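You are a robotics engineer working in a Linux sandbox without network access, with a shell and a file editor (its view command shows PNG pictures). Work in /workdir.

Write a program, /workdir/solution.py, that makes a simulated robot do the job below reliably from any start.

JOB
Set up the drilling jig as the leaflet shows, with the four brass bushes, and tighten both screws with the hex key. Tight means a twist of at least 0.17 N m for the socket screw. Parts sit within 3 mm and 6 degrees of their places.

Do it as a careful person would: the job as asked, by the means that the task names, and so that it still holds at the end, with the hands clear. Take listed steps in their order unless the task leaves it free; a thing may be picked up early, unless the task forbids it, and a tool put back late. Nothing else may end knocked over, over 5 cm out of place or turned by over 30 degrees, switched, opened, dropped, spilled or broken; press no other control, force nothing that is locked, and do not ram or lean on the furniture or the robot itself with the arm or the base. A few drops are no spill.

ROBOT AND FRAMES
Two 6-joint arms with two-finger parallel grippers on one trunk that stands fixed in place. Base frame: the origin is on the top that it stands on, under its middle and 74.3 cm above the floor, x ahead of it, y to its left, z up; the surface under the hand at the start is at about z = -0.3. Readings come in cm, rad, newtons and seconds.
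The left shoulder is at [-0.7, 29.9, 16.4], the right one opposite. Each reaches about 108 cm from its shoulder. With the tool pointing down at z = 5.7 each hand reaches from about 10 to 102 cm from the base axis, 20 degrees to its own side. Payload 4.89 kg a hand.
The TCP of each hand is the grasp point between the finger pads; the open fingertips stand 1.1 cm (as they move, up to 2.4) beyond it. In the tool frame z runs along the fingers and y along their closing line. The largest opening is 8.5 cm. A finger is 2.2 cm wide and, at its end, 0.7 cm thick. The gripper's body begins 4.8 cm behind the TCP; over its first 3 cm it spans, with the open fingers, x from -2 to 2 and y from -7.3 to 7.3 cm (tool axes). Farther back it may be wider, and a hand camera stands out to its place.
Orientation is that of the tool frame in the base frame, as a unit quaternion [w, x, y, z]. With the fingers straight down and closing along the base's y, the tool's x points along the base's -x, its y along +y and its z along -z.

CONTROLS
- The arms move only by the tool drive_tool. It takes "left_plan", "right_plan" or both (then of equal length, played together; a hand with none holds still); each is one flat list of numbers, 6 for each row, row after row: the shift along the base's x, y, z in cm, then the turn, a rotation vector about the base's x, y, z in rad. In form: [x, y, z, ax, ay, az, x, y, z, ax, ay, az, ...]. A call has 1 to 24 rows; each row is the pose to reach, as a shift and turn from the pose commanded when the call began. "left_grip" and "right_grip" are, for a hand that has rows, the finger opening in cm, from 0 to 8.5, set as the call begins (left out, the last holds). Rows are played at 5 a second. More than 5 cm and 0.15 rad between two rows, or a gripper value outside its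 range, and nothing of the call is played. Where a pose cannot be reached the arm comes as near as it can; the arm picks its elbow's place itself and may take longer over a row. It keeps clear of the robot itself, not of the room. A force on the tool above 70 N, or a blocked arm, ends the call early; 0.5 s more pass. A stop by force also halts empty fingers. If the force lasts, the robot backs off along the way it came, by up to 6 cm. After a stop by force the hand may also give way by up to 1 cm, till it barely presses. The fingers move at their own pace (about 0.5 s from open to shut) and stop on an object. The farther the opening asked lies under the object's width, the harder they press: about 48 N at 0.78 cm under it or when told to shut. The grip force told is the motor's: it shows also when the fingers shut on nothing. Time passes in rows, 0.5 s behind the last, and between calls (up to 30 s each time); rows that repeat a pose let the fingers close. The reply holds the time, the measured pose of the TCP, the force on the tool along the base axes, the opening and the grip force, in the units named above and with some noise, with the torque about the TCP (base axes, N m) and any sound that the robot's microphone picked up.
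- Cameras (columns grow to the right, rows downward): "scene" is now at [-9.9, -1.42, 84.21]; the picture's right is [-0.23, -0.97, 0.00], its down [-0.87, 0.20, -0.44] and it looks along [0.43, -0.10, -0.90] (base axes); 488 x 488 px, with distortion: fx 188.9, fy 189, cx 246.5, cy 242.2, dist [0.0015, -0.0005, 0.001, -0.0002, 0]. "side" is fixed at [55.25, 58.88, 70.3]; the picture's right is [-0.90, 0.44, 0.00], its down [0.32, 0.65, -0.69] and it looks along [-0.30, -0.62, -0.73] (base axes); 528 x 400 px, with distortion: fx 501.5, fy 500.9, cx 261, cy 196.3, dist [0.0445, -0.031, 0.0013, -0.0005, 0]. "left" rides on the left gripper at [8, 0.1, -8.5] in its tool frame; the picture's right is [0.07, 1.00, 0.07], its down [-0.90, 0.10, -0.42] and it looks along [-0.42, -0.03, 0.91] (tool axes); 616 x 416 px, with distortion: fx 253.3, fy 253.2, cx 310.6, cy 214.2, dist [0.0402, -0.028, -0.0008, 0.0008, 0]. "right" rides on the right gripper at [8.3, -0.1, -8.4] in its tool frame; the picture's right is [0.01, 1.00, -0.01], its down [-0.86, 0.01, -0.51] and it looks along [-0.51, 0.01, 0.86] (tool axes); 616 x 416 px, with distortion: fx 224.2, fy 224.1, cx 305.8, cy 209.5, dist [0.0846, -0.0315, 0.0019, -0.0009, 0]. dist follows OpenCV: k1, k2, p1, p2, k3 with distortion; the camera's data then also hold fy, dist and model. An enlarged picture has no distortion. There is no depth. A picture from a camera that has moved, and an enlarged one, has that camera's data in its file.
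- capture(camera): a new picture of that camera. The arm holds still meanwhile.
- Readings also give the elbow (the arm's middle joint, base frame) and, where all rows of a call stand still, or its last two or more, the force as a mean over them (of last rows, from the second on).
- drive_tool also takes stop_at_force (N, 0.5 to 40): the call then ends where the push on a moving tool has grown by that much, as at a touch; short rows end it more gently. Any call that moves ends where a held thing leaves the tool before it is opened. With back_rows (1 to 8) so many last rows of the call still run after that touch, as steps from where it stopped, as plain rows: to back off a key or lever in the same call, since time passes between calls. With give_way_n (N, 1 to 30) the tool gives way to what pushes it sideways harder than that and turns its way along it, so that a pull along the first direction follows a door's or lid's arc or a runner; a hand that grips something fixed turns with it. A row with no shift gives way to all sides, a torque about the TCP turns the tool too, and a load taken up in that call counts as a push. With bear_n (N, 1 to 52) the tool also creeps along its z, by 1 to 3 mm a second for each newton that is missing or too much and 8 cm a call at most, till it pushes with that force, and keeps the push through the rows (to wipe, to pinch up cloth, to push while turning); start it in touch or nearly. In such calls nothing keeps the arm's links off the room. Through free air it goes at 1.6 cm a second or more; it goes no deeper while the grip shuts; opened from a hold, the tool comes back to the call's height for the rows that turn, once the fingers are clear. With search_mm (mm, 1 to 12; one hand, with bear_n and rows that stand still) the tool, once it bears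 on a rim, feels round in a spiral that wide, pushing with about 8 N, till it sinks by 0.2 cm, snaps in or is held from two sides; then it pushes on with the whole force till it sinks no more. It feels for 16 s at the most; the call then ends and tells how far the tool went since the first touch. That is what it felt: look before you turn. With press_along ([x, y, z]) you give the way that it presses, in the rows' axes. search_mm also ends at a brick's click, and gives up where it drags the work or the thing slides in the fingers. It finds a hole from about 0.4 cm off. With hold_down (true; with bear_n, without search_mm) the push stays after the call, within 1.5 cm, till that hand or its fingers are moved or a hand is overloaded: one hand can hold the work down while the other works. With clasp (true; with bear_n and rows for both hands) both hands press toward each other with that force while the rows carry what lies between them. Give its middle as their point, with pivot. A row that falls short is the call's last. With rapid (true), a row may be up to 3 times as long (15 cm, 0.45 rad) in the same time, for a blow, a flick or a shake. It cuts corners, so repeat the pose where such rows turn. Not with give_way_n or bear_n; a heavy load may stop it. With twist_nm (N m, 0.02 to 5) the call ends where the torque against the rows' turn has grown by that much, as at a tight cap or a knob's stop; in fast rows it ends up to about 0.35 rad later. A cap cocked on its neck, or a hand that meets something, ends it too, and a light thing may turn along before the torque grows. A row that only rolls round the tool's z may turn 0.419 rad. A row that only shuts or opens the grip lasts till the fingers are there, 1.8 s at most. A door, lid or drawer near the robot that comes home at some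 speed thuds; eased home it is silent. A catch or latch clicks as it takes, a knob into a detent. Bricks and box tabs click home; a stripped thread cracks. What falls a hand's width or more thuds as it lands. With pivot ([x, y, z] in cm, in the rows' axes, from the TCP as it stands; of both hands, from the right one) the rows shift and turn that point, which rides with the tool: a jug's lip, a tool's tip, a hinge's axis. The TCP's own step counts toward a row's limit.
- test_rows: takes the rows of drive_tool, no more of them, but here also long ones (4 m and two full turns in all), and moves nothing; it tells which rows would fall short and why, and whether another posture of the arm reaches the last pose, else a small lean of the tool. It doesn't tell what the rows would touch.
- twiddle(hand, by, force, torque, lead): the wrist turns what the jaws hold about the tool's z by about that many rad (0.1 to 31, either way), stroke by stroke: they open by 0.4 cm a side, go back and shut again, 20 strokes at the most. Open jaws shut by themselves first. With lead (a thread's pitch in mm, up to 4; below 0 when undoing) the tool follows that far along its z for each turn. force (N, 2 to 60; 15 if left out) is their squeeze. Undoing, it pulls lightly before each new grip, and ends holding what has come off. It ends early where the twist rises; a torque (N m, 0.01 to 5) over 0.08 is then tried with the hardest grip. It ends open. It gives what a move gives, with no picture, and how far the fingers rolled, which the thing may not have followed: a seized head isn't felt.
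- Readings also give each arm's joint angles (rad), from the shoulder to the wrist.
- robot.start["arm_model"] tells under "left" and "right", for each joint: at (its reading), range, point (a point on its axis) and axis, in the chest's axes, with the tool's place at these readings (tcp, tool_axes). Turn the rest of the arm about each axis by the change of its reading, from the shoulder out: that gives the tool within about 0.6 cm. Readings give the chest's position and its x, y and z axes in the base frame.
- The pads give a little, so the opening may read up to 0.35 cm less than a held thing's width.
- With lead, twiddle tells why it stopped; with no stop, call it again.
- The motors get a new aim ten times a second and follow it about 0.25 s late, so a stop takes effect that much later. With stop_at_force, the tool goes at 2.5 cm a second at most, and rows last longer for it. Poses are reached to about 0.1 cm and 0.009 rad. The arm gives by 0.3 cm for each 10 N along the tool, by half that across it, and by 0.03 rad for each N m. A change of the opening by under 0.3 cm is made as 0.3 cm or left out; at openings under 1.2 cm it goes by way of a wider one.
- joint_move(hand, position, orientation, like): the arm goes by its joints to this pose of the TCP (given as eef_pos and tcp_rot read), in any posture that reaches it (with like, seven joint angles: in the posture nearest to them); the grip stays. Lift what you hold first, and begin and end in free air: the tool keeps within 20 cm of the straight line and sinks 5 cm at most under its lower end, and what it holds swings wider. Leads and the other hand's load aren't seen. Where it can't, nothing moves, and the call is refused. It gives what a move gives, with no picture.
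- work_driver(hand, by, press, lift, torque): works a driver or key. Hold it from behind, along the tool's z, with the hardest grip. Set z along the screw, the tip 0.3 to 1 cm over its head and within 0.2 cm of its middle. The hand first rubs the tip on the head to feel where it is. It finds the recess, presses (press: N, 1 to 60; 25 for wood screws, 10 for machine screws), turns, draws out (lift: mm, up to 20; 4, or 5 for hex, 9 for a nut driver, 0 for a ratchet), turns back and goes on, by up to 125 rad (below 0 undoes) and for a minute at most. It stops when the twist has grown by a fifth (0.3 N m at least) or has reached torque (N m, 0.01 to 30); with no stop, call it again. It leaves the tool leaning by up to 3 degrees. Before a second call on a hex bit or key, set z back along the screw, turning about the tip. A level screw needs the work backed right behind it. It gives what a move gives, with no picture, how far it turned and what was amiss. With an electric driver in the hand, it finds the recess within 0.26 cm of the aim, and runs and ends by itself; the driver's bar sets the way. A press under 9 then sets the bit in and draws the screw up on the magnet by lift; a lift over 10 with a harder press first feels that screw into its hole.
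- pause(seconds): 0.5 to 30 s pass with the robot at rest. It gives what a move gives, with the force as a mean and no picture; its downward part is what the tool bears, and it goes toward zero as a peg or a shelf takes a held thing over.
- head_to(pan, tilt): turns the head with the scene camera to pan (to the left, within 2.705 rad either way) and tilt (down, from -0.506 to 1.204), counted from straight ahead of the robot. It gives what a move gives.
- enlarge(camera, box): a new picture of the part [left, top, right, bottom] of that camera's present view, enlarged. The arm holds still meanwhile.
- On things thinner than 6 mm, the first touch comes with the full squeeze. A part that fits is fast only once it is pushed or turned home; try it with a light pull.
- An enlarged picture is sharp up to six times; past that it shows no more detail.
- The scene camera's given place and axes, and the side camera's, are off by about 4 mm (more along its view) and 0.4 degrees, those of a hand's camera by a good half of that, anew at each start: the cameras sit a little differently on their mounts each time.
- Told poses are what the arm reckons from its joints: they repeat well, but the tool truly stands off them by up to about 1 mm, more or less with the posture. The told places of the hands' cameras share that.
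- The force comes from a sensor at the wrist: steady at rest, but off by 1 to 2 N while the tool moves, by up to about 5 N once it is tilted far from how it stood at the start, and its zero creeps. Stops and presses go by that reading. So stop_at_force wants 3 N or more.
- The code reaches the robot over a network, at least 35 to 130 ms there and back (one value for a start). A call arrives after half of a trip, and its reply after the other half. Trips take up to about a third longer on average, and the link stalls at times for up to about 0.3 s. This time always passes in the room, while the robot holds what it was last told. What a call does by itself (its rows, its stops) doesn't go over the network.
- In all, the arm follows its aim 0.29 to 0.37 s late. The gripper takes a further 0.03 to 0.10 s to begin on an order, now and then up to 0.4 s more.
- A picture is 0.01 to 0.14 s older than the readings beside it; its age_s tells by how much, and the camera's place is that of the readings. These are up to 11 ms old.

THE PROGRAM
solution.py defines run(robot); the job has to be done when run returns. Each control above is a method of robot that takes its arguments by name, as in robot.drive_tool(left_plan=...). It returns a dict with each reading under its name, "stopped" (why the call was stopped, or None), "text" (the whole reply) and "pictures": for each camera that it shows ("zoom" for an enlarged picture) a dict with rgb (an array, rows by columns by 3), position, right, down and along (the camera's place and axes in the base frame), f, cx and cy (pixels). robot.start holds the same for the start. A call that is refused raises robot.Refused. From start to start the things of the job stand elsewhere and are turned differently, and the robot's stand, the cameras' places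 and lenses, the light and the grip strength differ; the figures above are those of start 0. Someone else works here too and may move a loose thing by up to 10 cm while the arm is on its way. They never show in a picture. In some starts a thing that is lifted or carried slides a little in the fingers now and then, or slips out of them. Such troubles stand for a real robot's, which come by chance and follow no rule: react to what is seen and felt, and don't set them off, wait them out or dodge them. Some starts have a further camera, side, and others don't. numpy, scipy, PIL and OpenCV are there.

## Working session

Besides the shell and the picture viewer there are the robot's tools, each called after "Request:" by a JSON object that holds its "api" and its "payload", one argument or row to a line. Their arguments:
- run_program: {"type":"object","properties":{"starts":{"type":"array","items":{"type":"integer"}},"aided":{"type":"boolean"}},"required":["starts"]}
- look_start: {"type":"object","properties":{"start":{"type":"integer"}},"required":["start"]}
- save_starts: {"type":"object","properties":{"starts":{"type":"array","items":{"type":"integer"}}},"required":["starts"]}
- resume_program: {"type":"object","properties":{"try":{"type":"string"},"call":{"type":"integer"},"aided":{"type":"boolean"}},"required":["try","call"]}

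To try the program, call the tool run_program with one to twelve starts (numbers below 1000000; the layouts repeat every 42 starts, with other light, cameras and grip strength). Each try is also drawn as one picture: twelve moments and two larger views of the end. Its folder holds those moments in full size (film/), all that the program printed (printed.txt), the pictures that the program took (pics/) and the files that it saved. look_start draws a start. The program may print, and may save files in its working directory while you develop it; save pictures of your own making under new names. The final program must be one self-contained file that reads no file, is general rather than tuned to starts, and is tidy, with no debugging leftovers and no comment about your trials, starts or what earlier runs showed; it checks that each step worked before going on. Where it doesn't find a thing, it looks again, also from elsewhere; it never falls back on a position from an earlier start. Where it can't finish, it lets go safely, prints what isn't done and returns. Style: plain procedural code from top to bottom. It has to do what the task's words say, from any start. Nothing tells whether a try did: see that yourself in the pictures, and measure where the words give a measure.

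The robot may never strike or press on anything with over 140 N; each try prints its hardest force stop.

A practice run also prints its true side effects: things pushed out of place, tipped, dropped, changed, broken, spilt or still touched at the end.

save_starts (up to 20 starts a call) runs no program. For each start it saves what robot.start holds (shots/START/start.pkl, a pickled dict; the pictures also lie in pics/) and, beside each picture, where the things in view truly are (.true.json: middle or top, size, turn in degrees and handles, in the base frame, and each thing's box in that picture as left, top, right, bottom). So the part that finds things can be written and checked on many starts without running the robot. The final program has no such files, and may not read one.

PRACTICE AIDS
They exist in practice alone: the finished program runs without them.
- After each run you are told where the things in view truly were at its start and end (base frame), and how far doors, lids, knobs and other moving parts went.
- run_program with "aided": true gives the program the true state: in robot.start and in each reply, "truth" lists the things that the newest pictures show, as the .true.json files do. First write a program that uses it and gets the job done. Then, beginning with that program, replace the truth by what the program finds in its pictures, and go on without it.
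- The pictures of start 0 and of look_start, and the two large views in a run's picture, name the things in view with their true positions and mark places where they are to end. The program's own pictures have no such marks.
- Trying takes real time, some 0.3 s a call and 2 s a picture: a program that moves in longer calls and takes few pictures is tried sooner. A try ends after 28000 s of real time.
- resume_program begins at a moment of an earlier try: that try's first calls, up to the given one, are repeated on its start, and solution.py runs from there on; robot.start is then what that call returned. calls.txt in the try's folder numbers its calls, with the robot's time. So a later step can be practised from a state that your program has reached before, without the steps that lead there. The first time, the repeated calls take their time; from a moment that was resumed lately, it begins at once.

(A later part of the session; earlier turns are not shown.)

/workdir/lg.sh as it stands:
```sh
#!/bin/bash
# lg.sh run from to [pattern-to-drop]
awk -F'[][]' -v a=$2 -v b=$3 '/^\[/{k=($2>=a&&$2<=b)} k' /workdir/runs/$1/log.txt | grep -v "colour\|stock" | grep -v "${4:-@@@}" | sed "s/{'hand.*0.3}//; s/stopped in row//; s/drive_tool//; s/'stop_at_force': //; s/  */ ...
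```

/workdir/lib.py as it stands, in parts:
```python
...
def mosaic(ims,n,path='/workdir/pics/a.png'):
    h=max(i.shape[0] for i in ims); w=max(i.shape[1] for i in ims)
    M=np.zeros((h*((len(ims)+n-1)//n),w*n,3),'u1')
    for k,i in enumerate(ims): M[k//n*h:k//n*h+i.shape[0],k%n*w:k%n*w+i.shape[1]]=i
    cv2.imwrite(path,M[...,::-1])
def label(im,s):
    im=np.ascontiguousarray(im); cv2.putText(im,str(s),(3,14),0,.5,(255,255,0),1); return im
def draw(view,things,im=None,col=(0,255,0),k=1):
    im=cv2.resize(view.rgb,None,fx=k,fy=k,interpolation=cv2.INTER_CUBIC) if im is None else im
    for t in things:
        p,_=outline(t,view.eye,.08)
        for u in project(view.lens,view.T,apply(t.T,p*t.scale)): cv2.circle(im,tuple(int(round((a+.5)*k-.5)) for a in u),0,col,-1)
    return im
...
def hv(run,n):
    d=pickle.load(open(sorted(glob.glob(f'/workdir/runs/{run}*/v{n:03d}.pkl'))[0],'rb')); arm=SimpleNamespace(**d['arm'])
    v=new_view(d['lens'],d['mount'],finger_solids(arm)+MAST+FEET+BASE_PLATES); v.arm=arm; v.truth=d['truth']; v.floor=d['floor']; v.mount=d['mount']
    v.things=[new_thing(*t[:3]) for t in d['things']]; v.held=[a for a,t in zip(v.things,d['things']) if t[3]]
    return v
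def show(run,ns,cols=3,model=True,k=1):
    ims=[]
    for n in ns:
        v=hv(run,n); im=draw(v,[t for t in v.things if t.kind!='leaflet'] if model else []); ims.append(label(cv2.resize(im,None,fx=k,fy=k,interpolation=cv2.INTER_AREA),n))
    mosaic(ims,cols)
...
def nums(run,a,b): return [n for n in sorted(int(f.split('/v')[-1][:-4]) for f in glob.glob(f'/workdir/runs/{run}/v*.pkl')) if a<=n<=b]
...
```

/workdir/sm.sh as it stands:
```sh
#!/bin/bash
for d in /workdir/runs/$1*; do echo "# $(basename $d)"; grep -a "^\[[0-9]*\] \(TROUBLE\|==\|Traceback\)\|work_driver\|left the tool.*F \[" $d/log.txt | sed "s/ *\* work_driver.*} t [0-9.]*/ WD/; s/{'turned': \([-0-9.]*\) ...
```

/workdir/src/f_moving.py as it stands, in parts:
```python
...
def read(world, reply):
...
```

Request:
{"api": "run_program", "payload": {
  "starts": [127,128,129,131,132,133,134,136,137,138,139,140],
  "aided": true
}}

```text
start 127: the program ran to its end; ended at 1378 s after 749 calls; force stops 0; side effects: none; picture: runs/048_start127/film.png
truly, at the start (base frame, cm): jig fence middle [13.5, 24.7, 0.1], turned 143.0 degrees; side stop middle [28.2, 21.1, 0.2], turned 18.0 degrees; bush plate middle [48.9, 36.3, 0.0], turned -1.0 degrees; brass bush middle [12.4, -15.5, 3.4], turned -160.0 degrees; brass bush middle [14.8, -18.5, 3.4], turned 14.0 degrees; brass bush middle [17.2, -21.5, 3.4], turned -75.0 degrees; brass bush middle [19.6, -24.5, 3.4], turned -145.0 degrees; socket screw middle [22.7, 12.0, -0.1], turned 26.0 degrees; socket screw middle [21.0, -36.0, -0.1], turned -108.0 degrees; leaflet middle [55.3, -0.5, 12.4], turned -107.0 degrees; hex key middle [22.8, -10.8, 5.2], turned -51.0 degrees
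truly, at the end (base frame, cm): jig fence middle [35.1, 3.1, 1.9], turned -96.0 degrees; side stop middle [28.6, 11.5, 2.0], turned -95.0 degrees; bush plate middle [34.0, 3.3, 3.1], turned -95.0 degrees; brass bush middle [32.6, 6.2, 3.7], turned 112.0 degrees; brass bush middle [32.1, 0.5, 3.7], turned 136.0 degrees; brass bush middle [32.9, 8.8, 3.7], turned 32.0 degrees; brass bush middle [31.9, -2.0, 3.7], turned -145.0 degrees; socket screw middle [35.3, 5.2, 2.4], turned -9.0 degrees; socket screw middle [34.9, 1.0, 2.4], turned 11.0 degrees
The jig is set up and both screws are tight.

start 128: the program ran to its end; ended at 1115 s after 654 calls; force stops 0; side effects: none; picture: runs/048_start128/film.png
truly, at the start (base frame, cm): jig fence middle [34.3, -18.4, 0.4], turned -96.0 degrees; side stop middle [18.2, -29.1, 0.5], turned -150.0 degrees; bush plate middle [19.7, -7.7, 0.3], turned 16.0 degrees; brass bush middle [13.3, -65.1, 4.0], turned 1.0 degrees; brass bush middle [13.0, -69.3, 4.0], turned -48.0 degrees; brass bush middle [12.7, -73.6, 4.0], turned 49.0 degrees; brass bush middle [12.4, -77.8, 4.0], turned -102.0 degrees; socket screw middle [21.7, -40.0, 0.2], turned -147.0 degrees; socket screw middle [44.8, -56.8, 0.2], turned 109.0 degrees; hex key middle [25.3, -69.2, 6.0], turned -94.0 degrees; black bush middle [18.3, -69.7, 4.0], turned -94.0 degrees; bush holder middle [18.7, -71.9, 1.8], turned -94.0 degrees; black bush middle [18.6, -65.5, 4.0], turned -94.0 degrees; leaflet middle [57.6, 22.3, 12.7], turned -88.0 degrees; cabinet leg middle [32.3, 14.0, 5.0], turned -88.0 degrees; cabinet leg middle [32.0, 22.5, 5.0], turned -88.0 degrees
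truly, at the end (base frame, cm): jig fence middle [34.7, -47.7, 2.3], turned 92.0 degrees; side stop middle [26.3, -39.5, 2.4], turned 92.0 degrees; bush plate middle [33.3, -47.8, 3.7], turned -88.0 degrees; brass bush middle [31.4, -44.7, 4.4], turned 83.0 degrees; brass bush middle [31.6, -51.0, 4.4], turned 18.0 degrees; brass bush middle [31.3, -41.8, 4.4], turned 70.0 degrees; brass bush middle [31.8, -53.9, 4.4], turned -21.0 degrees; socket screw middle [34.6, -45.3, 2.9], turned -31.0 degrees; socket screw middle [34.7, -50.0, 2.9], turned -29.0 degrees
The jig is set up and both screws are tight.

start 129: the program ran to its end; ended at 871 s after 541 calls; force stops 0; side effects: none; picture: runs/048_start129/film.png
truly, at the start (base frame, cm): jig fence middle [41.3, 51.0, 0.4], turned 19.0 degrees; side stop middle [41.1, 43.4, 0.5], turned 137.0 degrees; bush plate middle [13.4, 25.0, 0.3], turned 108.0 degrees; brass bush middle [29.8, -14.6, 4.0], turned -19.0 degrees; brass bush middle [29.1, -18.9, 4.0], turned 76.0 degrees; brass bush middle [28.5, -23.2, 4.0], turned 25.0 degrees; brass bush middle [27.9, -27.4, 4.0], turned -132.0 degrees; socket screw middle [47.0, 4.2, 0.2], turned -152.0 degrees; socket screw middle [16.3, -17.7, 0.2], turned -29.0 degrees; hex key middle [41.6, -19.6, 6.2], turned -98.0 degrees; leaflet middle [60.9, 6.9, 12.6], turned -85.0 degrees; black bush middle [35.1, -15.4, 4.0], turned -98.0 degrees; black bush middle [34.5, -19.7, 4.0], turned -98.0 degrees; bush holder middle [34.7, -21.9, 1.8], turned -98.0 degrees
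truly, at the end (base frame, cm): jig fence middle [37.0, 9.0, 2.4], turned 94.0 degrees; side stop middle [28.4, 17.1, 2.5], turned 94.0 degrees; bush plate middle [35.7, 8.9, 3.8], turned -86.0 degrees; brass bush middle [33.7, 12.0, 4.5], turned 7.0 degrees; brass bush middle [34.1, 5.6, 4.5], turned 148.0 degrees; brass bush middle [33.5, 14.8, 4.5], turned -112.0 degrees; brass bush middle [34.3, 2.7, 4.5], turned -45.0 degrees; socket screw middle [37.2, 6.6, 3.0], turned 34.0 degrees; socket screw middle [36.9, 11.4, 3.0], turned 115.0 degrees
The jig is set up and both screws are tight.

start 131: the program ran to its end; ended at 1653 s after 730 calls; force stops 0; side effects: none; picture: runs/048_start131/film.png
truly, at the start (base frame, cm): jig fence middle [43.4, 38.4, 0.1], turned -179.0 degrees; side stop middle [14.9, 32.5, 0.1], turned -38.0 degrees; bush plate middle [10.4, 16.6, 0.0], turned 73.0 degrees; brass bush middle [6.9, -17.4, 3.1], turned 82.0 degrees; brass bush middle [7.2, -21.0, 3.1], turned 57.0 degrees; brass bush middle [7.6, -24.7, 3.1], turned -98.0 degrees; brass bush middle [8.0, -28.4, 3.1], turned -85.0 degrees; socket screw middle [9.2, 0.9, -0.1], turned 146.0 degrees; socket screw middle [28.9, -9.3, -0.1], turned 155.0 degrees; leaflet middle [46.7, -1.4, 13.2], turned -87.0 degrees; hex key middle [17.7, -19.1, 5.0], turned -85.0 degrees
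truly, at the end (base frame, cm): jig fence middle [27.2, 5.8, 1.7], turned -91.0 degrees; side stop middle [20.4, 13.3, 1.8], turned -91.0 degrees; bush plate middle [26.1, 5.8, 2.9], turned -91.0 degrees; brass bush middle [20.3, -5.9, 0.1], turned 120.0 degrees; brass bush middle [7.2, -21.0, 3.1], turned 57.0 degrees; brass bush middle [7.6, -24.7, 3.1], turned -98.0 degrees; brass bush middle [8.0, -28.4, 3.1], turned -85.0 degrees; socket screw middle [27.2, 3.8, 2.3], turned -96.0 degrees; socket screw middle [27.3, 7.8, 2.3], turned -103.0 degrees
Not done: bushes (there is no way to grasp the bush).

start 132: the program ran to its end; ended at 934 s after 545 calls; force stops 0; side effects: none; picture: runs/048_start132/film.png
truly, at the start (base frame, cm): jig fence middle [32.8, 36.8, 0.6], turned 173.0 degrees; side stop middle [29.8, 9.6, 0.7], turned -4.0 degrees; bush plate middle [10.3, 18.5, 0.5], turned 93.0 degrees; brass bush middle [20.8, -19.6, 3.9], turned -25.0 degrees; brass bush middle [20.6, -23.4, 3.9], turned 31.0 degrees; brass bush middle [20.3, -27.3, 3.9], turned -176.0 degrees; brass bush middle [20.1, -31.2, 3.9], turned 22.0 degrees; socket screw middle [12.2, -27.2, 0.4], turned 10.0 degrees; socket screw middle [22.1, -43.9, 0.4], turned 164.0 degrees; leaflet middle [49.7, 0.2, 14.0], turned -89.0 degrees; hex key middle [31.8, -23.1, 5.8], turned -93.0 degrees; black bush middle [25.6, -19.8, 3.9], turned -93.0 degrees; black bush middle [25.4, -23.7, 3.9], turned -93.0 degrees
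truly, at the end (base frame, cm): jig fence middle [25.7, -4.0, 2.4], turned 89.0 degrees; side stop middle [18.6, 4.0, 2.5], turned 89.0 degrees; bush plate middle [24.6, -4.0, 3.6], turned -91.0 degrees; brass bush middle [23.0, -1.0, 4.3], turned 53.0 degrees; brass bush middle [22.9, -6.8, 4.3], turned 138.0 degrees; brass bush middle [23.1, 1.6, 4.3], turned 143.0 degrees; brass bush middle [22.8, -9.5, 4.3], turned 128.0 degrees; socket screw middle [25.7, -6.1, 3.0], turned 107.0 degrees; socket screw middle [25.8, -1.8, 3.0], turned -17.0 degrees
The jig is set up and both screws are tight.

start 133: the program ran to its end; ended at 975 s after 609 calls; force stops 0; side effects: none; picture: runs/048_start133/film.png
truly, at the start (base frame, cm): jig fence middle [29.0, 36.3, 0.4], turned -117.0 degrees; side stop middle [18.4, -7.3, 0.5], turned 43.0 degrees; bush plate middle [1.3, 17.9, 0.3], turned -174.0 degrees; brass bush middle [26.5, -20.2, 4.0], turned -168.0 degrees; brass bush middle [27.0, -24.5, 4.0], turned 179.0 degrees; brass bush middle [27.5, -28.7, 4.0], turned 60.0 degrees; brass bush middle [28.0, -33.0, 4.0], turned 83.0 degrees; socket screw middle [23.0, -12.6, 0.2], turned -165.0 degrees; socket screw middle [10.7, -29.0, 0.2], turned 172.0 degrees; leaflet middle [54.6, -8.0, 13.3], turned -90.0 degrees; hex key middle [39.1, -21.9, 6.1], turned -83.0 degrees; black bush middle [32.3, -23.8, 4.0], turned -83.0 degrees; bush holder middle [33.1, -25.9, 1.8], turned -83.0 degrees; black bush middle [31.8, -19.6, 4.0], turned -83.0 degrees
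truly, at the end (base frame, cm): jig fence middle [33.8, 1.8, 2.3], turned 93.0 degrees; side stop middle [25.2, 9.9, 2.4], turned -86.0 degrees; bush plate middle [32.5, 1.8, 3.7], turned -87.0 degrees; brass bush middle [30.5, 4.9, 4.4], turned -66.0 degrees; brass bush middle [30.9, -1.4, 4.4], turned 145.0 degrees; brass bush middle [30.3, 7.8, 4.4], turned -63.0 degrees; brass bush middle [31.1, -4.3, 4.4], turned -160.0 degrees; socket screw middle [34.0, -0.5, 2.9], turned 41.0 degrees; socket screw middle [33.7, 4.2, 2.9], turned -41.0 degrees
The jig is set up and both screws are tight.

start 134: the program ran to its end; ended at 1021 s after 567 calls; force stops 0; side effects: none; picture: runs/048_start134/film.png
truly, at the start (base frame, cm): jig fence middle [33.4, 29.2, -0.2], turned 89.0 degrees; side stop middle [6.3, 7.7, -0.1], turned -153.0 degrees; bush plate middle [17.7, 30.8, -0.3], turned -17.0 degrees; brass bush middle [26.7, -14.5, 3.3], turned 146.0 degrees; brass bush middle [27.1, -18.7, 3.3], turned -75.0 degrees; brass bush middle [27.4, -22.9, 3.3], turned -164.0 degrees; brass bush middle [27.8, -27.1, 3.3], turned -61.0 degrees; socket screw middle [39.7, -1.5, -0.4], turned 89.0 degrees; socket screw middle [5.8, -20.9, -0.4], turned -52.0 degrees; hex key middle [39.1, -16.7, 5.4], turned -85.0 degrees; black bush middle [32.3, -18.3, 3.3], turned -85.0 degrees; bush holder middle [33.0, -20.3, 1.2], turned -85.0 degrees; leaflet middle [52.8, -4.1, 12.4], turned -87.0 degrees; black bush middle [32.0, -14.1, 3.3], turned -85.0 degrees
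truly, at the end (base frame, cm): jig fence middle [32.0, 2.0, 1.7], turned -89.0 degrees; side stop middle [24.0, 10.3, 1.8], turned 91.0 degrees; bush plate middle [30.8, 2.0, 3.1], turned -89.0 degrees; brass bush middle [29.0, 5.1, 3.8], turned -84.0 degrees; brass bush middle [29.1, -1.2, 3.8], turned 42.0 degrees; brass bush middle [28.9, 7.9, 3.8], turned -122.0 degrees; brass bush middle [29.2, -4.1, 3.8], turned 9.0 degrees; socket screw middle [32.0, 4.4, 2.3], turned -29.0 degrees; socket screw middle [32.1, -0.3, 2.3], turned 86.0 degrees
The jig is set up and both screws are tight.

start 136: the program ran to its end; ended at 1269 s after 683 calls; force stops 0; side effects: none; picture: runs/048_start136/film.png
truly, at the start (base frame, cm): jig fence middle [16.4, 26.3, 0.5], turned -174.0 degrees; side stop middle [8.9, 16.5, 0.6], turned 132.0 degrees; bush plate middle [30.8, 26.3, 0.4], turned 79.0 degrees; brass bush middle [24.9, -15.5, 3.6], turned 40.0 degrees; brass bush middle [23.6, -19.1, 3.6], turned -82.0 degrees; brass bush middle [22.3, -22.6, 3.6], turned -146.0 degrees; brass bush middle [21.0, -26.1, 3.6], turned -91.0 degrees; socket screw middle [24.6, -37.0, 0.3], turned 110.0 degrees; socket screw middle [2.8, -15.6, 0.3], turned -139.0 degrees; leaflet middle [52.0, -5.1, 14.1], turned -83.0 degrees; hex key middle [34.1, -21.9, 5.5], turned -110.0 degrees; black bush middle [29.3, -17.1, 3.6], turned -110.0 degrees; black bush middle [28.0, -20.7, 3.6], turned -110.0 degrees; bush holder middle [27.8, -22.6, 1.7], turned -110.0 degrees
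truly, at the end (base frame, cm): jig fence middle [29.3, 3.4, 2.2], turned 94.0 degrees; side stop middle [21.7, 10.5, 2.3], turned -87.0 degrees; bush plate middle [28.1, 3.3, 3.4], turned -87.0 degrees; brass bush middle [26.4, 6.0, 4.0], turned 4.0 degrees; brass bush middle [26.7, 0.4, 4.0], turned 16.0 degrees; brass bush middle [26.2, 8.5, 4.0], turned -138.0 degrees; brass bush middle [26.9, -2.2, 4.0], turned 169.0 degrees; socket screw middle [29.4, 1.3, 2.7], turned -108.0 degrees; socket screw middle [29.1, 5.4, 2.7], turned -83.0 degrees
The jig is set up and both screws are tight.

start 137: the program ran to its end; ended at 1225 s after 644 calls; force stops 0; side effects: none; picture: runs/048_start137/film.png
truly, at the start (base frame, cm): jig fence middle [42.8, 35.3, -0.1], turned 90.0 degrees; side stop middle [14.6, 19.1, 0.0], turned 62.0 degrees; bush plate middle [28.8, 34.6, -0.2], turned -104.0 degrees; brass bush middle [30.7, -16.2, 3.0], turned -81.0 degrees; brass bush middle [31.3, -19.9, 3.0], turned 29.0 degrees; brass bush middle [31.8, -23.5, 3.0], turned -124.0 degrees; brass bush middle [32.4, -27.2, 3.0], turned 177.0 degrees; socket screw middle [16.4, -15.3, -0.3], turned 112.0 degrees; socket screw middle [40.3, -4.8, -0.3], turned -146.0 degrees; hex key middle [41.6, -17.4, 4.8], turned -81.0 degrees; leaflet middle [58.5, 19.8, 12.2], turned -87.0 degrees; black bush middle [35.3, -15.5, 3.0], turned -81.0 degrees; black bush middle [35.8, -19.2, 3.0], turned -81.0 degrees; bush holder middle [36.6, -20.9, 1.1], turned -81.0 degrees
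truly, at the end (base frame, cm): jig fence middle [36.0, 11.3, 1.6], turned 95.0 degrees; side stop middle [28.5, 18.1, 1.6], turned -85.0 degrees; bush plate middle [34.9, 11.2, 2.8], turned -85.0 degrees; brass bush middle [33.2, 13.8, 3.4], turned -40.0 degrees; brass bush middle [33.6, 8.3, 3.4], turned 84.0 degrees; brass bush middle [33.0, 16.3, 3.4], turned 52.0 degrees; brass bush middle [33.8, 5.9, 3.4], turned -142.0 degrees; socket screw middle [36.2, 9.2, 2.1], turned 65.0 degrees; socket screw middle [35.9, 13.3, 2.1], turned 117.0 degrees
The jig is set up and both screws are tight.

start 138: the program ran to its end; ended at 1208 s after 636 calls; force stops 0; side effects: none; picture: runs/048_start138/film.png
truly, at the start (base frame, cm): jig fence middle [19.2, 33.6, 0.2], turned -135.0 degrees; side stop middle [20.9, 13.6, 0.3], turned -94.0 degrees; bush plate middle [43.9, 20.5, 0.1], turned 80.0 degrees; brass bush middle [21.2, -26.5, 3.6], turned 146.0 degrees; brass bush middle [21.0, -30.6, 3.6], turned -13.0 degrees; brass bush middle [20.9, -34.6, 3.6], turned -155.0 degrees; brass bush middle [20.7, -38.6, 3.6], turned -49.0 degrees; socket screw middle [20.4, -10.4, 0.0], turned 124.0 degrees; socket screw middle [39.1, -14.5, 0.0], turned 105.0 degrees; hex key middle [32.7, -30.1, 5.6], turned -93.0 degrees; leaflet middle [56.8, -7.2, 12.6], turned -93.0 degrees; black bush middle [26.1, -30.8, 3.6], turned -93.0 degrees; black bush middle [26.2, -26.8, 3.6], turned -93.0 degrees; bush holder middle [26.5, -32.8, 1.5], turned -93.0 degrees
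truly, at the end (base frame, cm): jig fence middle [34.3, -3.5, 2.0], turned 86.0 degrees; side stop middle [27.5, 5.0, 2.1], turned 85.0 degrees; bush plate middle [33.2, -3.5, 3.3], turned -94.0 degrees; brass bush middle [31.6, -0.4, 4.0], turned -140.0 degrees; brass bush middle [31.3, -6.4, 4.0], turned 60.0 degrees; brass bush middle [31.9, 2.3, 4.0], turned -157.0 degrees; brass bush middle [31.1, -9.1, 4.0], turned -155.0 degrees; socket screw middle [34.5, -1.4, 2.6], turned 153.0 degrees; socket screw middle [34.2, -5.8, 2.6], turned 126.0 degrees
The jig is set up and both screws are tight.

start 139: the program ran to its end; ended at 920 s after 535 calls; force stops 0; side effects: none; picture: runs/048_start139/film.png
truly, at the start (base frame, cm): jig fence middle [38.3, 23.7, -0.2], turned -16.0 degrees; side stop middle [25.5, 11.7, -0.1], turned 42.0 degrees; bush plate middle [9.9, 26.7, -0.3], turned -2.0 degrees; brass bush middle [9.1, -17.6, 3.0], turned 37.0 degrees; brass bush middle [8.8, -21.4, 3.0], turned -170.0 degrees; brass bush middle [8.4, -25.2, 3.0], turned -62.0 degrees; brass bush middle [8.1, -29.1, 3.0], turned 45.0 degrees; socket screw middle [34.8, -8.6, -0.4], turned 78.0 degrees; socket screw middle [38.4, -16.4, -0.4], turned -168.0 degrees; leaflet middle [54.3, -10.2, 11.6], turned -85.0 degrees
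truly, at the end (base frame, cm): jig fence middle [30.5, -5.5, 1.6], turned 90.0 degrees; side stop middle [23.2, 2.1, 1.6], turned 90.0 degrees; bush plate middle [29.3, -5.5, 2.8], turned -90.0 degrees; brass bush middle [27.6, -2.6, 3.4], turned 118.0 degrees; brass bush middle [27.7, -8.4, 3.4], turned -165.0 degrees; brass bush middle [27.7, -0.1, 3.4], turned 63.0 degrees; brass bush middle [27.7, -10.9, 3.4], turned 49.0 degrees; socket screw middle [30.5, -7.6, 2.1], turned -148.0 degrees; socket screw middle [30.5, -3.4, 2.1], turned -11.0 degrees
The jig is set up and both screws are tight.

start 140: the program ran to its end; ended at 1236 s after 714 calls; force stops 0; side effects: none; picture: runs/048_start140/film.png
truly, at the start (base frame, cm): jig fence middle [38.9, 22.8, 0.2], turned -81.0 degrees; side stop middle [14.6, 8.7, 0.3], turned -112.0 degrees; bush plate middle [24.3, 36.1, 0.1], turned 87.0 degrees; brass bush middle [28.0, -24.0, 3.7], turned -123.0 degrees; brass bush middle [27.7, -28.2, 3.7], turned -139.0 degrees; brass bush middle [27.4, -32.4, 3.7], turned -97.0 degrees; brass bush middle [27.0, -36.6, 3.7], turned 119.0 degrees; socket screw middle [46.4, -16.8, 0.0], turned 178.0 degrees; socket screw middle [43.5, -8.3, 0.0], turned -9.0 degrees; leaflet middle [57.1, 10.6, 13.6], turned -84.0 degrees; hex key middle [39.8, -28.1, 5.8], turned -95.0 degrees; black bush middle [33.3, -24.4, 3.7], turned -95.0 degrees; black bush middle [32.9, -28.6, 3.7], turned -95.0 degrees; bush holder middle [33.3, -30.8, 1.6], turned -95.0 degrees
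truly, at the end (base frame, cm): jig fence middle [36.6, 0.4, 2.1], turned -86.0 degrees; side stop middle [28.2, 8.2, 2.2], turned -86.0 degrees; bush plate middle [35.3, 0.3, 3.5], turned -86.0 degrees; brass bush middle [33.3, 3.3, 4.2], turned -32.0 degrees; brass bush middle [33.8, -2.9, 4.2], turned -131.0 degrees; brass bush middle [33.1, 6.2, 4.2], turned 115.0 degrees; brass bush middle [34.0, -5.7, 4.2], turned -23.0 degrees; socket screw middle [36.8, -1.9, 2.7], turned -154.0 degrees; socket screw middle [36.4, 2.7, 2.7], turned 143.0 degrees
The jig is set up and both screws are tight.
```

```bash
cd /workdir; ./sm.sh 048 | sed 's/[0-9]*: WD [0-9.]*;//g; s/the held thing left the tool; the commanded pose is//g' | cut -c1-480; n=$(grep -a "== put_key_back" runs/048_start131/log.txt | tr -dc 0-9); W=200 ./lg.sh 048_start131 $((n+28)) $((n+100)) "find bush" | head -30
```

```text
# 048_start127
49: fence;147: plate;178: screw;235: screw;268: tighten;306: WD NOREC 0.0;408: WD TIGHT 3.299;418: tighten;439: WD NOREC 0.0;541: WD NOREC 0.0;587: put_key_back;729: check_over;

# 048_start128
56: fence;148: plate;179: screw;240: screw;306: ! the screw does not go in;353: tighten;409: WD TIGHT 7.837;419: tighten;486: WD TIGHT 3.63;496: put_key_back;634: check_over;

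# 048_start129
45: fence;105: plate;168: screw;205: screw;262: tighten;318: WD TIGHT 4.049;329: tighten;374: WD TIGHT 4.119;385: put_key_back;521: check_over;

# 048_start131
45: fence;92: SLIP;92: !  ;166: ! the stop did not come up;197: ! the stop did not come up;269: plate;300: screw;361: screw;428: tighten;484: WD TIGHT 7.191;494: tighten;541: WD TIGHT 2.025;552: put_key_back;591: SLIP;591: ! ;613: ! the fingers missed the bush;636: ! the fingers missed the bush;653: ! there is no way to grasp the bush;657: ! the bush is not where it was seen;676: ! there is no way to grasp the bush;697: ! the bush lies badly in the fingers;709: ! there is no 

# 048_start132
47: fence;109: plate;140: screw;173: screw;236: tighten;290: WD TIGHT 8.5;301: tighten;368: WD TIGHT 0.052;379: put_key_back;525: check_over;

# 048_start133
45: fence;137: plate;172: screw;205: screw;262: tighten;316: WD NOREC 1.606;372: tighten;441: WD TIGHT 2.67;449: put_key_back;589: check_over;

# 048_start134
45: fence;109: plate;170: screw;186: ! the fingers met something beside the screw;249: screw;284: tighten;342: WD TIGHT 4.171;349: tighten;396: WD TIGHT 6.859;407: put_key_back;547: check_over;

# 048_start136
45: fence;103: plate;132: screw;165: screw;256: tighten;290: WD NOREC 0.0;370: WD TIGHT 4.102;379: tighten;424: WD NOREC 0.0;506: WD TIGHT 5.603;517: put_key_back;663: check_over;

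# 048_start137
45: fence;135: plate;162: screw;195: screw;234: tighten;268: WD NOREC 0.0;348: WD NOREC 0.0;412: tighten;477: WD TIGHT 6.091;486: put_key_back;624: check_over;

# 048_start138
45: fence;103: plate;136: screw;199: screw;258: tighten;336: WD TIGHT 0.576;343: tighten;364: WD NOREC 0.0;466: WD TIGHT 6.824;476: put_key_back;616: check_over;

# 048_start139
47: fence;105: plate;164: screw;199: screw;245: tighten;301: WD TIGHT 0.314;310: tighten;359: WD TIGHT 1.937;369: put_key_back;515: check_over;

# 048_start140
47: fence;87: SLIP;87: !  ;209: plate;247: ! the fingers met something beside the plate;267: SLIP;267: ! ;291: SLIP;291: ! ;334: screw;370: screw;433: tighten;489: WD TIGHT 6.475;497: tighten;544: WD TIGHT 6.807;554: put_key_back;694: check_over;

[583] inspect <bush [ 6.93 -17.32 3.13] yaw -84.6 tilt 0.0 m0.87 s0.81> 0.32
[589] measure_grip left -> <bush [ 6.98 -17.25 8.18] yaw -84.6 tilt 0.1 m0.92 s0.71>
[589] pick <bush [ 6.98 -17.25 8.18] yaw -84.6 tilt 0.1 m0.83 s0.75> seat(plate,[24.66 8.55 3.5 ]) -> left
[591] * {} t 1096.2 11 (left hand): the held thing left the tool {'heard': 'thud'} [19.32, -5.05, 12.39] F [0.3, 1.1, 0.1] M [-0.13, 0.06, 0.02] 0.0
[591] put left seat(plate,[24.66 8.55 3.5 ]) TROUBLE 11 (left hand): the held thing left the tool; the commanded pose is now the measured one
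[591] install bush seat(plate,[24.66 8.55 3.5 ]) TROUBLE 11 (left hand): the held thing left the tool; the commanded pose is now the measured one
[591] TROUBLE 11 (left hand): the held thing left the tool; the commanded pose is now the measured one
[593] forget <bush [19.4 -5.09 9.7 ] yaw -124.5 tilt 0.1 m0.83 s0.75> -> None
[593] free_hand -> None
[596] find bush [ 19.99 -13.04 -0.11] [26 26] -> [<bush [19.65 -6.05 0.13] yaw 32.7 tilt 90.0 m0.58 s1.00>]
[597] find bush [19.65 -6.05 0.13] [3 3] -> [<bush [19.68 -6.05 0.13] yaw 33.2 tilt 90.0 m0.68 s1.00>]
[600] find bush [19.68 -6.05 0.13] [3 3] [<bush [19.68 -6.05 0.13] yaw 33.2 tilt 90.0 m0.68 s1.00>] -> [<bush [19.66 -6.1 0.12] yaw 32.8 tilt 90.0 m0.75 s1.00>]
[600] examine <bush [19.66 -6.1 0.12] yaw 32.7 tilt 90.0 m0.68 s1.00> -> <bush [19.66 -6.1 0.12] yaw 32.7 tilt 90.0 m0.68 s1.00>
[600] search_by_hand bush 5 -> <bush [19.66 -6.1 0.12] yaw 32.7 tilt 90.0 m0.68 s1.00>
[603] find bush [19.66 -6.1 0.12] [3 3] [<bush [19.66 -6.1 0.12] yaw 32.7 tilt 90.0 m0.68 s1.00>] -> [<bush [19.66 -6.15 -0.04] yaw -148.5 tilt 93.8 m0.86 s1.00>]
[603] examine <bush [19.66 -6.15 -0.04] yaw -148.5 tilt 93.8 m0.68 s1.00> -> <bush [19.66 -6.15 -0.04] yaw -148.5 tilt 93.8 m0.68 s1.00>
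[603] better_place <bush [19.66 -6.15 -0.04] yaw -148.8 tilt 93.8 m0.68 s1.00> seat(plate,[24.66 8.55 3.5 ]) inf -> seat(table,[ 29. -36.13 0.13])
[603] grasp <bush [19.66 -6.15 -0.04] yaw -148.8 tilt 93.8 m0.68 s1.00> plan(left 3.34 3.46 zin[ 0.97 -0. -0.23])
[607] find bush [19.66 -6.15 -0.04] [12 12] [<bush [19.66 -6.15 -0.04] yaw -148.8 tilt 93.8 m0.68 s1.00>] -> [<bush [19.68 -6.02 0.13] yaw 33.4 tilt 90.0 m0.70 s1.00>]
[608] inspect <bush [19.51 -6.16 -0.05] yaw -147.3 tilt 93.8 m0.87 s1.00> 0.32
[613] forget <bush [19.51 -6.16 -0.05] yaw -147.3 tilt 93.8 m0.68 s1.00> -> None
[613] pick <bush [19.51 -6.16 -0.05] yaw -147.3 tilt 93.8 m0.68 s1.00> seat(table,[ 29. -36.13 0.13]) TROUBLE the fingers missed the bush
[613] install bush seat(plate,[24.66 8.55 3.5 ]) TROUBLE the fingers missed the bush
[613] TROUBLE the fingers missed the bush
[615] free_hand -> None
[618] find bush [ 19.06 -10.49 -0.11] [26 26] -> [<bush [19.77 -6.06 0.13] yaw 33.8 tilt 90.0 m0.67 s1.00> <bush [30.79 -3.18 0.13] yaw -176.6 tilt 90.0 m0.57 s1.00>]
[619] find bush [19.77 -6.06 0.13] [3 3] -> [<bush [19.77 -6.1 0.12] yaw 34.1 tilt 90.0 m0.83 s1.00>]
[620] find bush [30.79 -3.18 0.13] [3 3] -> []
[623] find bush [19.77 -6.1 0.12] [3 3] [<bush [19.77 -6.1 0.12] yaw 34.1 tilt 90.0 m0.83 s1.00>] -> [<bush [19.74 -6.13 0.11] yaw 33.8 tilt 90.0 m0.74 s1.00>]
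[623] examine <bush [19.74 -6.13 0.12] yaw 33.8 tilt 90.0 m0.83 s1.00> -> <bush [19.74 -6.13 0.12] yaw 33.8 tilt 90.0 m0.83 s1.00>
```

```bash
cd /workdir && W=190 ./lg.sh 048_start131 624 712 "find bush\|install\|forget\|free_hand\|search_by\|^.[0-9]*. TROUBLE" | head -40; cat > t.py <<'E'
exec(open('lib.py').read())
run='048_start131'
for n in nums(run,600,712): print(n,[(t['centre'],t['yaw'],t['tilt']) for t in hv(run,n).truth if t['name']=='brass bush'][:1],end='; ') if n in (603,608,623,631,653,676,697,709) else 0
print(hv(run,603).floor, hv(run,603).things[2].scale)
show(run,[603,608,631,653,697,709],3,k=.7)
E
python3 t.py; grep -a "cal " runs/048_start131/log.txt
```

```text
[626] find bush [19.74 -6.13 0.12] [3 3] [<bush [19.74 -6.13 0.12] yaw 33.8 tilt 90.0 m0.83 s1.00>] -> [<bush [19.77 -6.12 0.12] yaw 34.1 tilt 90.0 m0.86 s1.00>]
[626] examine <bush [19.77 -6.12 0.12] yaw 34.0 tilt 90.0 m0.83 s1.00> -> <bush [19.77 -6.12 0.12] yaw 34.0 tilt 90.0 m0.83 s1.00>
[626] better_place <bush [19.77 -6.12 0.12] yaw 34.0 tilt 90.0 m0.83 s1.00> seat(plate,[24.66 8.55 3.5 ]) inf -> seat(table,[ 29. -24.13 0.13])
[626] grasp <bush [19.77 -6.12 0.12] yaw 34.0 tilt 90.0 m0.83 s1.00> plan(left 4.71 4.84 zin[ 0.96 0. -0.3 ])
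[630] find bush [19.77 -6.12 0.12] [12 12] [<bush [19.77 -6.12 0.12] yaw 34.0 tilt 90.0 m0.83 s1.00>] -> [<bush [19.84 -6.01 0.45] yaw -50.6 tilt 0.0 m0.56 s1.00>]
[631] inspect <bush [19.73 -6.11 0.12] yaw 34.3 tilt 90.0 m0.76 s1.00> 0.21
[636] pick <bush [19.73 -6.11 0.12] yaw 34.3 tilt 90.0 m0.83 s1.00> seat(table,[ 29. -24.13 0.13]) TROUBLE the fingers missed the bush
[641] find bush [11.52 -9.05 -0.11] [26 26] -> [<bush [19.8 -6.11 0.13] yaw 35.3 tilt 90.0 m0.71 s1.00>]
[642] find bush [19.8 -6.11 0.13] [3 3] -> [<bush [19.75 -6.16 -0.12] yaw -135.9 tilt 94.4 m0.79 s1.00>]
[645] find bush [19.75 -6.16 -0.12] [3 3] [<bush [19.75 -6.16 -0.12] yaw -135.9 tilt 94.4 m0.79 s1.00>] -> [<bush [19.84 -6.12 0.11] yaw 36.1 tilt 90.0 m0.84 s1.00>]
[645] examine <bush [19.84 -6.12 0.11] yaw 36.1 tilt 90.0 m0.79 s1.00> -> <bush [19.84 -6.12 0.11] yaw 36.1 tilt 90.0 m0.79 s1.00>
[648] find bush [19.84 -6.12 0.11] [3 3] [<bush [19.84 -6.12 0.11] yaw 36.1 tilt 90.0 m0.79 s1.00>] -> [<bush [19.8 -6.14 0.11] yaw 35.9 tilt 90.0 m0.77 s1.00>]
[648] examine <bush [19.79 -6.14 0.1 ] yaw 35.9 tilt 90.0 m0.79 s1.00> -> <bush [19.79 -6.14 0.1 ] yaw 35.9 tilt 90.0 m0.79 s1.00>
[648] better_place <bush [19.79 -6.14 0.1 ] yaw 35.9 tilt 90.0 m0.79 s1.00> seat(plate,[24.66 8.55 3.5 ]) inf -> seat(table,[ 29. -24.13 0.13])
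[648] grasp <bush [19.79 -6.14 0.1 ] yaw 35.9 tilt 90.0 m0.79 s1.00> plan(left 6.69 6.72 zin[ 0.9 0. -0.43])
[652] find bush [19.79 -6.14 0.1 ] [12 12] [<bush [19.79 -6.14 0.1 ] yaw 35.9 tilt 90.0 m0.79 s1.00>] -> [<bush [ 18.82 -21.44 3.51] yaw -179.0 tilt 97.3 m0.70 s0.62> <bush [21.01 -6.74 0.13
[653] inspect <bush [ 18.83 -21.76 3.12] yaw 144.7 tilt 90.5 m0.58 s0.54> 0.03
[653] grasp <bush [ 18.83 -21.76 3.12] yaw -174.5 tilt 90.5 m0.79 s1.00> None
[653] pick <bush [ 18.83 -21.76 3.12] yaw -174.5 tilt 90.5 m0.79 s1.00> seat(table,[ 29. -24.13 0.13]) TROUBLE there is no way to grasp the bush
[657] find bush [ 18.83 -21.76 3.12] [3 3] [<bush [ 18.83 -21.76 3.12] yaw -174.5 tilt 90.5 m0.79 s1.00>] -> []
[657] examine <bush [ 18.83 -21.76 3.12] yaw -174.5 tilt 90.5 m0.79 s1.00> TROUBLE the bush is not where it was seen
[661] find bush [ 27.8 -28.11 -0.11] [26 26] -> [<bush [ 19.56 -27.95 0.13] yaw 0.6 tilt 90.0 m0.76 s0.55> <bush [ 19.99 -24.79 4. ] yaw -179.3 tilt 97.6 m0.57 s1.00>]
[662] find bush [ 19.56 -27.95 0.13] [3 3] -> [<bush [ 19.44 -25.27 0.11] yaw -178.7 tilt 99.3 m0.81 s0.50>]
[663] find bush [ 19.99 -24.79 4. ] [3 3] -> [<bush [ 19.18 -22.38 0.21] yaw 177.3 tilt 100.4 m0.94 s0.50> <bush [ 19.5 -25.7 0.24] yaw -177.5 tilt 100.3 m0.86 s0.50>]
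[663] examine <bush [ 19.44 -25.27 0.11] yaw -178.7 tilt 99.3 m0.81 s0.50> TROUBLE no hand can look at the bush
[663] examine <bush [ 19.18 -22.38 0.21] yaw 177.3 tilt 100.4 m0.94 s0.50> TROUBLE no hand can look at the bush
[666] find bush [ 5.71 -9.12 -0.11] [26 26] -> []
[669] find bush [17.27 -5.81 -0.11] [26 26] -> [<bush [19.84 -6.1 0.13] yaw 35.5 tilt 90.0 m0.70 s1.00>]
[670] find bush [19.84 -6.1 0.13] [3 3] -> [<bush [19.83 -6.12 0.13] yaw 35.7 tilt 90.0 m0.71 s1.00>]
[673] find bush [19.83 -6.12 0.13] [3 3] [<bush [19.83 -6.12 0.13] yaw 35.7 tilt 90.0 m0.71 s1.00>] -> [<bush [19.81 -6.12 0.12] yaw 36.1 tilt 90.0 m0.82 s1.00>]
[673] examine <bush [19.82 -6.12 0.12] yaw 35.9 tilt 90.0 m0.71 s1.00> -> <bush [19.82 -6.12 0.12] yaw 35.9 tilt 90.0 m0.71 s1.00>
[676] find bush [19.82 -6.12 0.12] [3 3] [<bush [19.82 -6.12 0.12] yaw 35.9 tilt 90.0 m0.71 s1.00>] -> [<bush [19.74 -6.19 -0.37] yaw -142.1 tilt 93.6 m0.78 s1.00>]
[676] examine <bush [19.74 -6.19 -0.37] yaw -142.1 tilt 93.6 m0.71 s1.00> -> <bush [19.74 -6.19 -0.37] yaw -142.1 tilt 93.6 m0.71 s1.00>
[676] better_place <bush [19.74 -6.19 -0.37] yaw -144.2 tilt 93.6 m0.71 s1.00> seat(plate,[24.66 8.55 3.5 ]) inf -> None
[676] grasp <bush [19.74 -6.19 -0.37] yaw -144.2 tilt 93.6 m0.71 s1.00> None
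[676] pick <bush [19.74 -6.19 -0.37] yaw -144.2 tilt 93.6 m0.71 s1.00> seat(plate,[24.66 8.55 3.5 ]) TROUBLE there is no way to grasp the bush
[680] find bush [19.74 -6.19 -0.37] [3 3] [<bush [19.74 -6.19 -0.37] yaw -144.2 tilt 93.6 m0.71 s1.00>] -> [<bush [19.79 -6.11 0.05] yaw -144.0 tilt 91.6 m0.79 s1.00>]
[680] examine <bush [19.79 -6.11 0.05] yaw -144.0 tilt 91.6 m0.71 s1.00> -> <bush [19.79 -6.11 0.05] yaw -144.0 tilt 91.6 m0.71 s1.00>
[680] better_place <bush [19.79 -6.11 0.05] yaw -143.8 tilt 91.6 m0.71 s1.00> seat(plate,[24.66 8.55 3.5 ]) inf -> seat(table,[ 29. -24.13 0.13])
[680] grasp <bush [19.79 -6.11 0.05] yaw -143.8 tilt 91.6 m0.71 s1.00> plan(left 6.99 7.04 zin[ 0.91 -0. -0.41])
603 [([19.6, -6.1, 0.1], 123.0, 90)]; 608 [([19.6, -6.1, 0.1], 123.0, 90)]; 623 [([19.7, -6.1, 0.1], 124.0, 90)]; 631 [([19.7, -6.1, 0.1], 124.0, 90)]; 653 [([19.8, -6.1, 0.1], 126.0, 90)]; 676 [([19.8, -6.1, 0.1], 126.0, 90)]; 709 [([20.3, -5.9, 0.1], 120.0, 90)]; -0.6111271891058998 0.9231004523525057
[41]    cal <jig [23.31  5.83  0.22] yaw -90.5 tilt 0.0 m0.83 s0.97> 0.9231 [ 0.05 -0.09 -0.09  0.12 -0.15 -0.15]
[77]    cal <jig [23.38  5.85  0.23] yaw -90.7 tilt 0.0 m0.83 s0.97> 0.9231 [ 0.34  0.01 -0.21  0.33  0.11 -0.01]Traceback (most recent call last):
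  File "/workdir/t.py", line 5, in <module>
    show(run,[603,608,631,653,697,709],3,k=.7)
    ~~~~^^^^^^^^^^^^^^^^^^^^^^^^^^^^^^^^^^^^^^
  File "<string>", line 47, in show
  File "<string>", line 40, in hv
IndexError: list index out of range
```

View /workdir/pics/a.png

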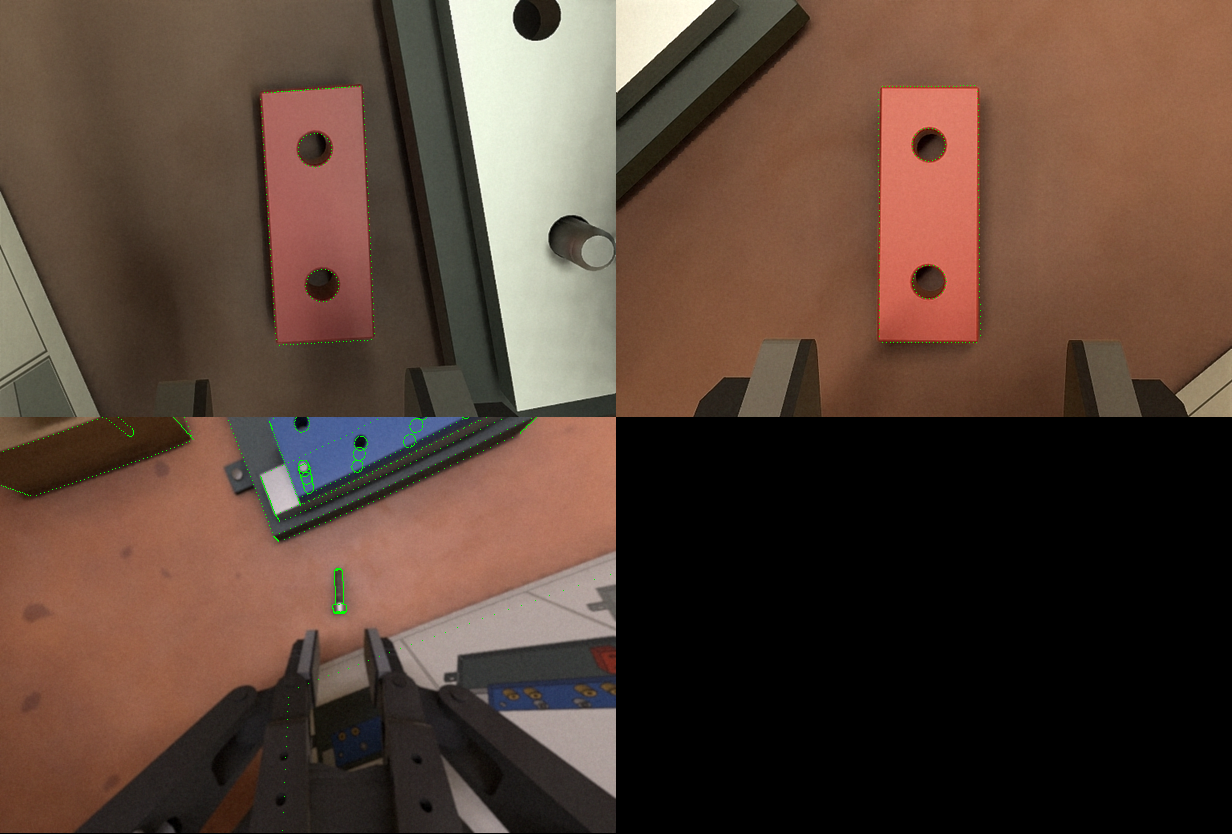

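```bash
cd /workdir && W=190 ./lg.sh 048_start131 681 730 "find bush\|install\|forget\|free_hand\|search_by\|^.[0-9]*. TROUBLE" | head -16; cat > t.py <<'E'
exec(open('lib.py').read())
run='048_start131'
print(nums(run,680,712))
ims=[]
for n in [603,608,652,663,676]+nums(run,690,697)[-1:]:
    v=hv(run,n); ims.append(label(cv2.resize(draw(v,[t for t in v.things if t.kind in('bush','key')]),None,fx=.7,fy=.7,interpolation=cv2.INTER_AREA),n))
mosaic(ims,3)
print([(n,hv(run,n).arm.opening) for n in (608,631,653)])
E
python3 t.py
```

```text
[686] find bush [19.79 -6.11 0.05] [12 12] [<bush [19.79 -6.11 0.05] yaw -143.8 tilt 91.6 m0.71 s1.00>] -> [<bush [19.78 -6.09 0.12] yaw 34.9 tilt 90.0 m0.75 s1.00> <bush [30.53 -2.25 0.13] 
[687] inspect <bush [19.69 -6.2 0.04] yaw -144.0 tilt 91.6 m0.91 s1.00> 0.36
[693] measure_grip left TROUBLE the bush lies badly in the fingers
[697] pick <bush [19.65 -6.21 0.07] yaw -144.0 tilt 91.6 m0.71 s1.00> seat(table,[ 29. -24.13 0.13]) TROUBLE the bush lies badly in the fingers
[701] find bush [13.2 -5.23 -0.11] [26 26] -> [<bush [20.3 -5.92 0.13] yaw 24.9 tilt 90.0 m0.65 s1.00> <bush [ 15.56 -19.02 3.83] yaw -175.9 tilt 90.0 m0.55 s1.00>]
[702] find bush [20.3 -5.92 0.13] [3 3] -> [<bush [20.06 -5.48 1.28] yaw 69.5 tilt 89.7 m0.70 s1.00>]
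[703] find bush [ 15.56 -19.02 3.83] [3 3] -> []
[706] find bush [20.06 -5.48 1.28] [3 3] [<bush [20.06 -5.48 1.28] yaw 69.5 tilt 89.7 m0.70 s1.00>] -> [<bush [20.24 -6.17 -0.28] yaw -148.7 tilt 98.3 m0.76 s1.00>]
[706] examine <bush [20.24 -6.17 -0.28] yaw -148.7 tilt 98.3 m0.70 s1.00> -> <bush [20.24 -6.17 -0.28] yaw -148.7 tilt 98.3 m0.70 s1.00>
[709] find bush [20.24 -6.17 -0.28] [3 3] [<bush [20.24 -6.17 -0.28] yaw -154.2 tilt 98.3 m0.70 s1.00>] -> [<bush [20.31 -5.92 0.12] yaw 29.4 tilt 90.0 m0.79 s1.00>]
[709] examine <bush [20.31 -5.92 0.12] yaw 29.4 tilt 90.0 m0.70 s1.00> -> <bush [20.31 -5.92 0.12] yaw 29.4 tilt 90.0 m0.70 s1.00>
[709] better_place <bush [20.31 -5.92 0.12] yaw 29.4 tilt 90.0 m0.70 s1.00> seat(plate,[24.66 8.55 3.5 ]) inf -> None
[709] grasp <bush [20.31 -5.92 0.12] yaw 29.4 tilt 90.0 m0.70 s1.00> None
[709] pick <bush [20.31 -5.92 0.12] yaw 29.4 tilt 90.0 m0.70 s1.00> seat(plate,[24.66 8.55 3.5 ]) TROUBLE there is no way to grasp the bush
[713] find bush [20.31 -5.92 0.12] [3 3] [<bush [20.31 -5.92 0.12] yaw 29.4 tilt 90.0 m0.70 s1.00>] -> [<bush [20.29 -5.95 0.11] yaw -148.6 tilt 90.4 m0.82 s1.00>]
[713] examine <bush [20.29 -5.94 0.12] yaw 30.2 tilt 90.0 m0.70 s1.00> -> <bush [20.29 -5.94 0.12] yaw 30.2 tilt 90.0 m0.70 s1.00>
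[680, 686, 687, 693, 701, 702, 703, 706, 709]
[(608, 1.48), (631, 1.56), (653, 1.48)]
```

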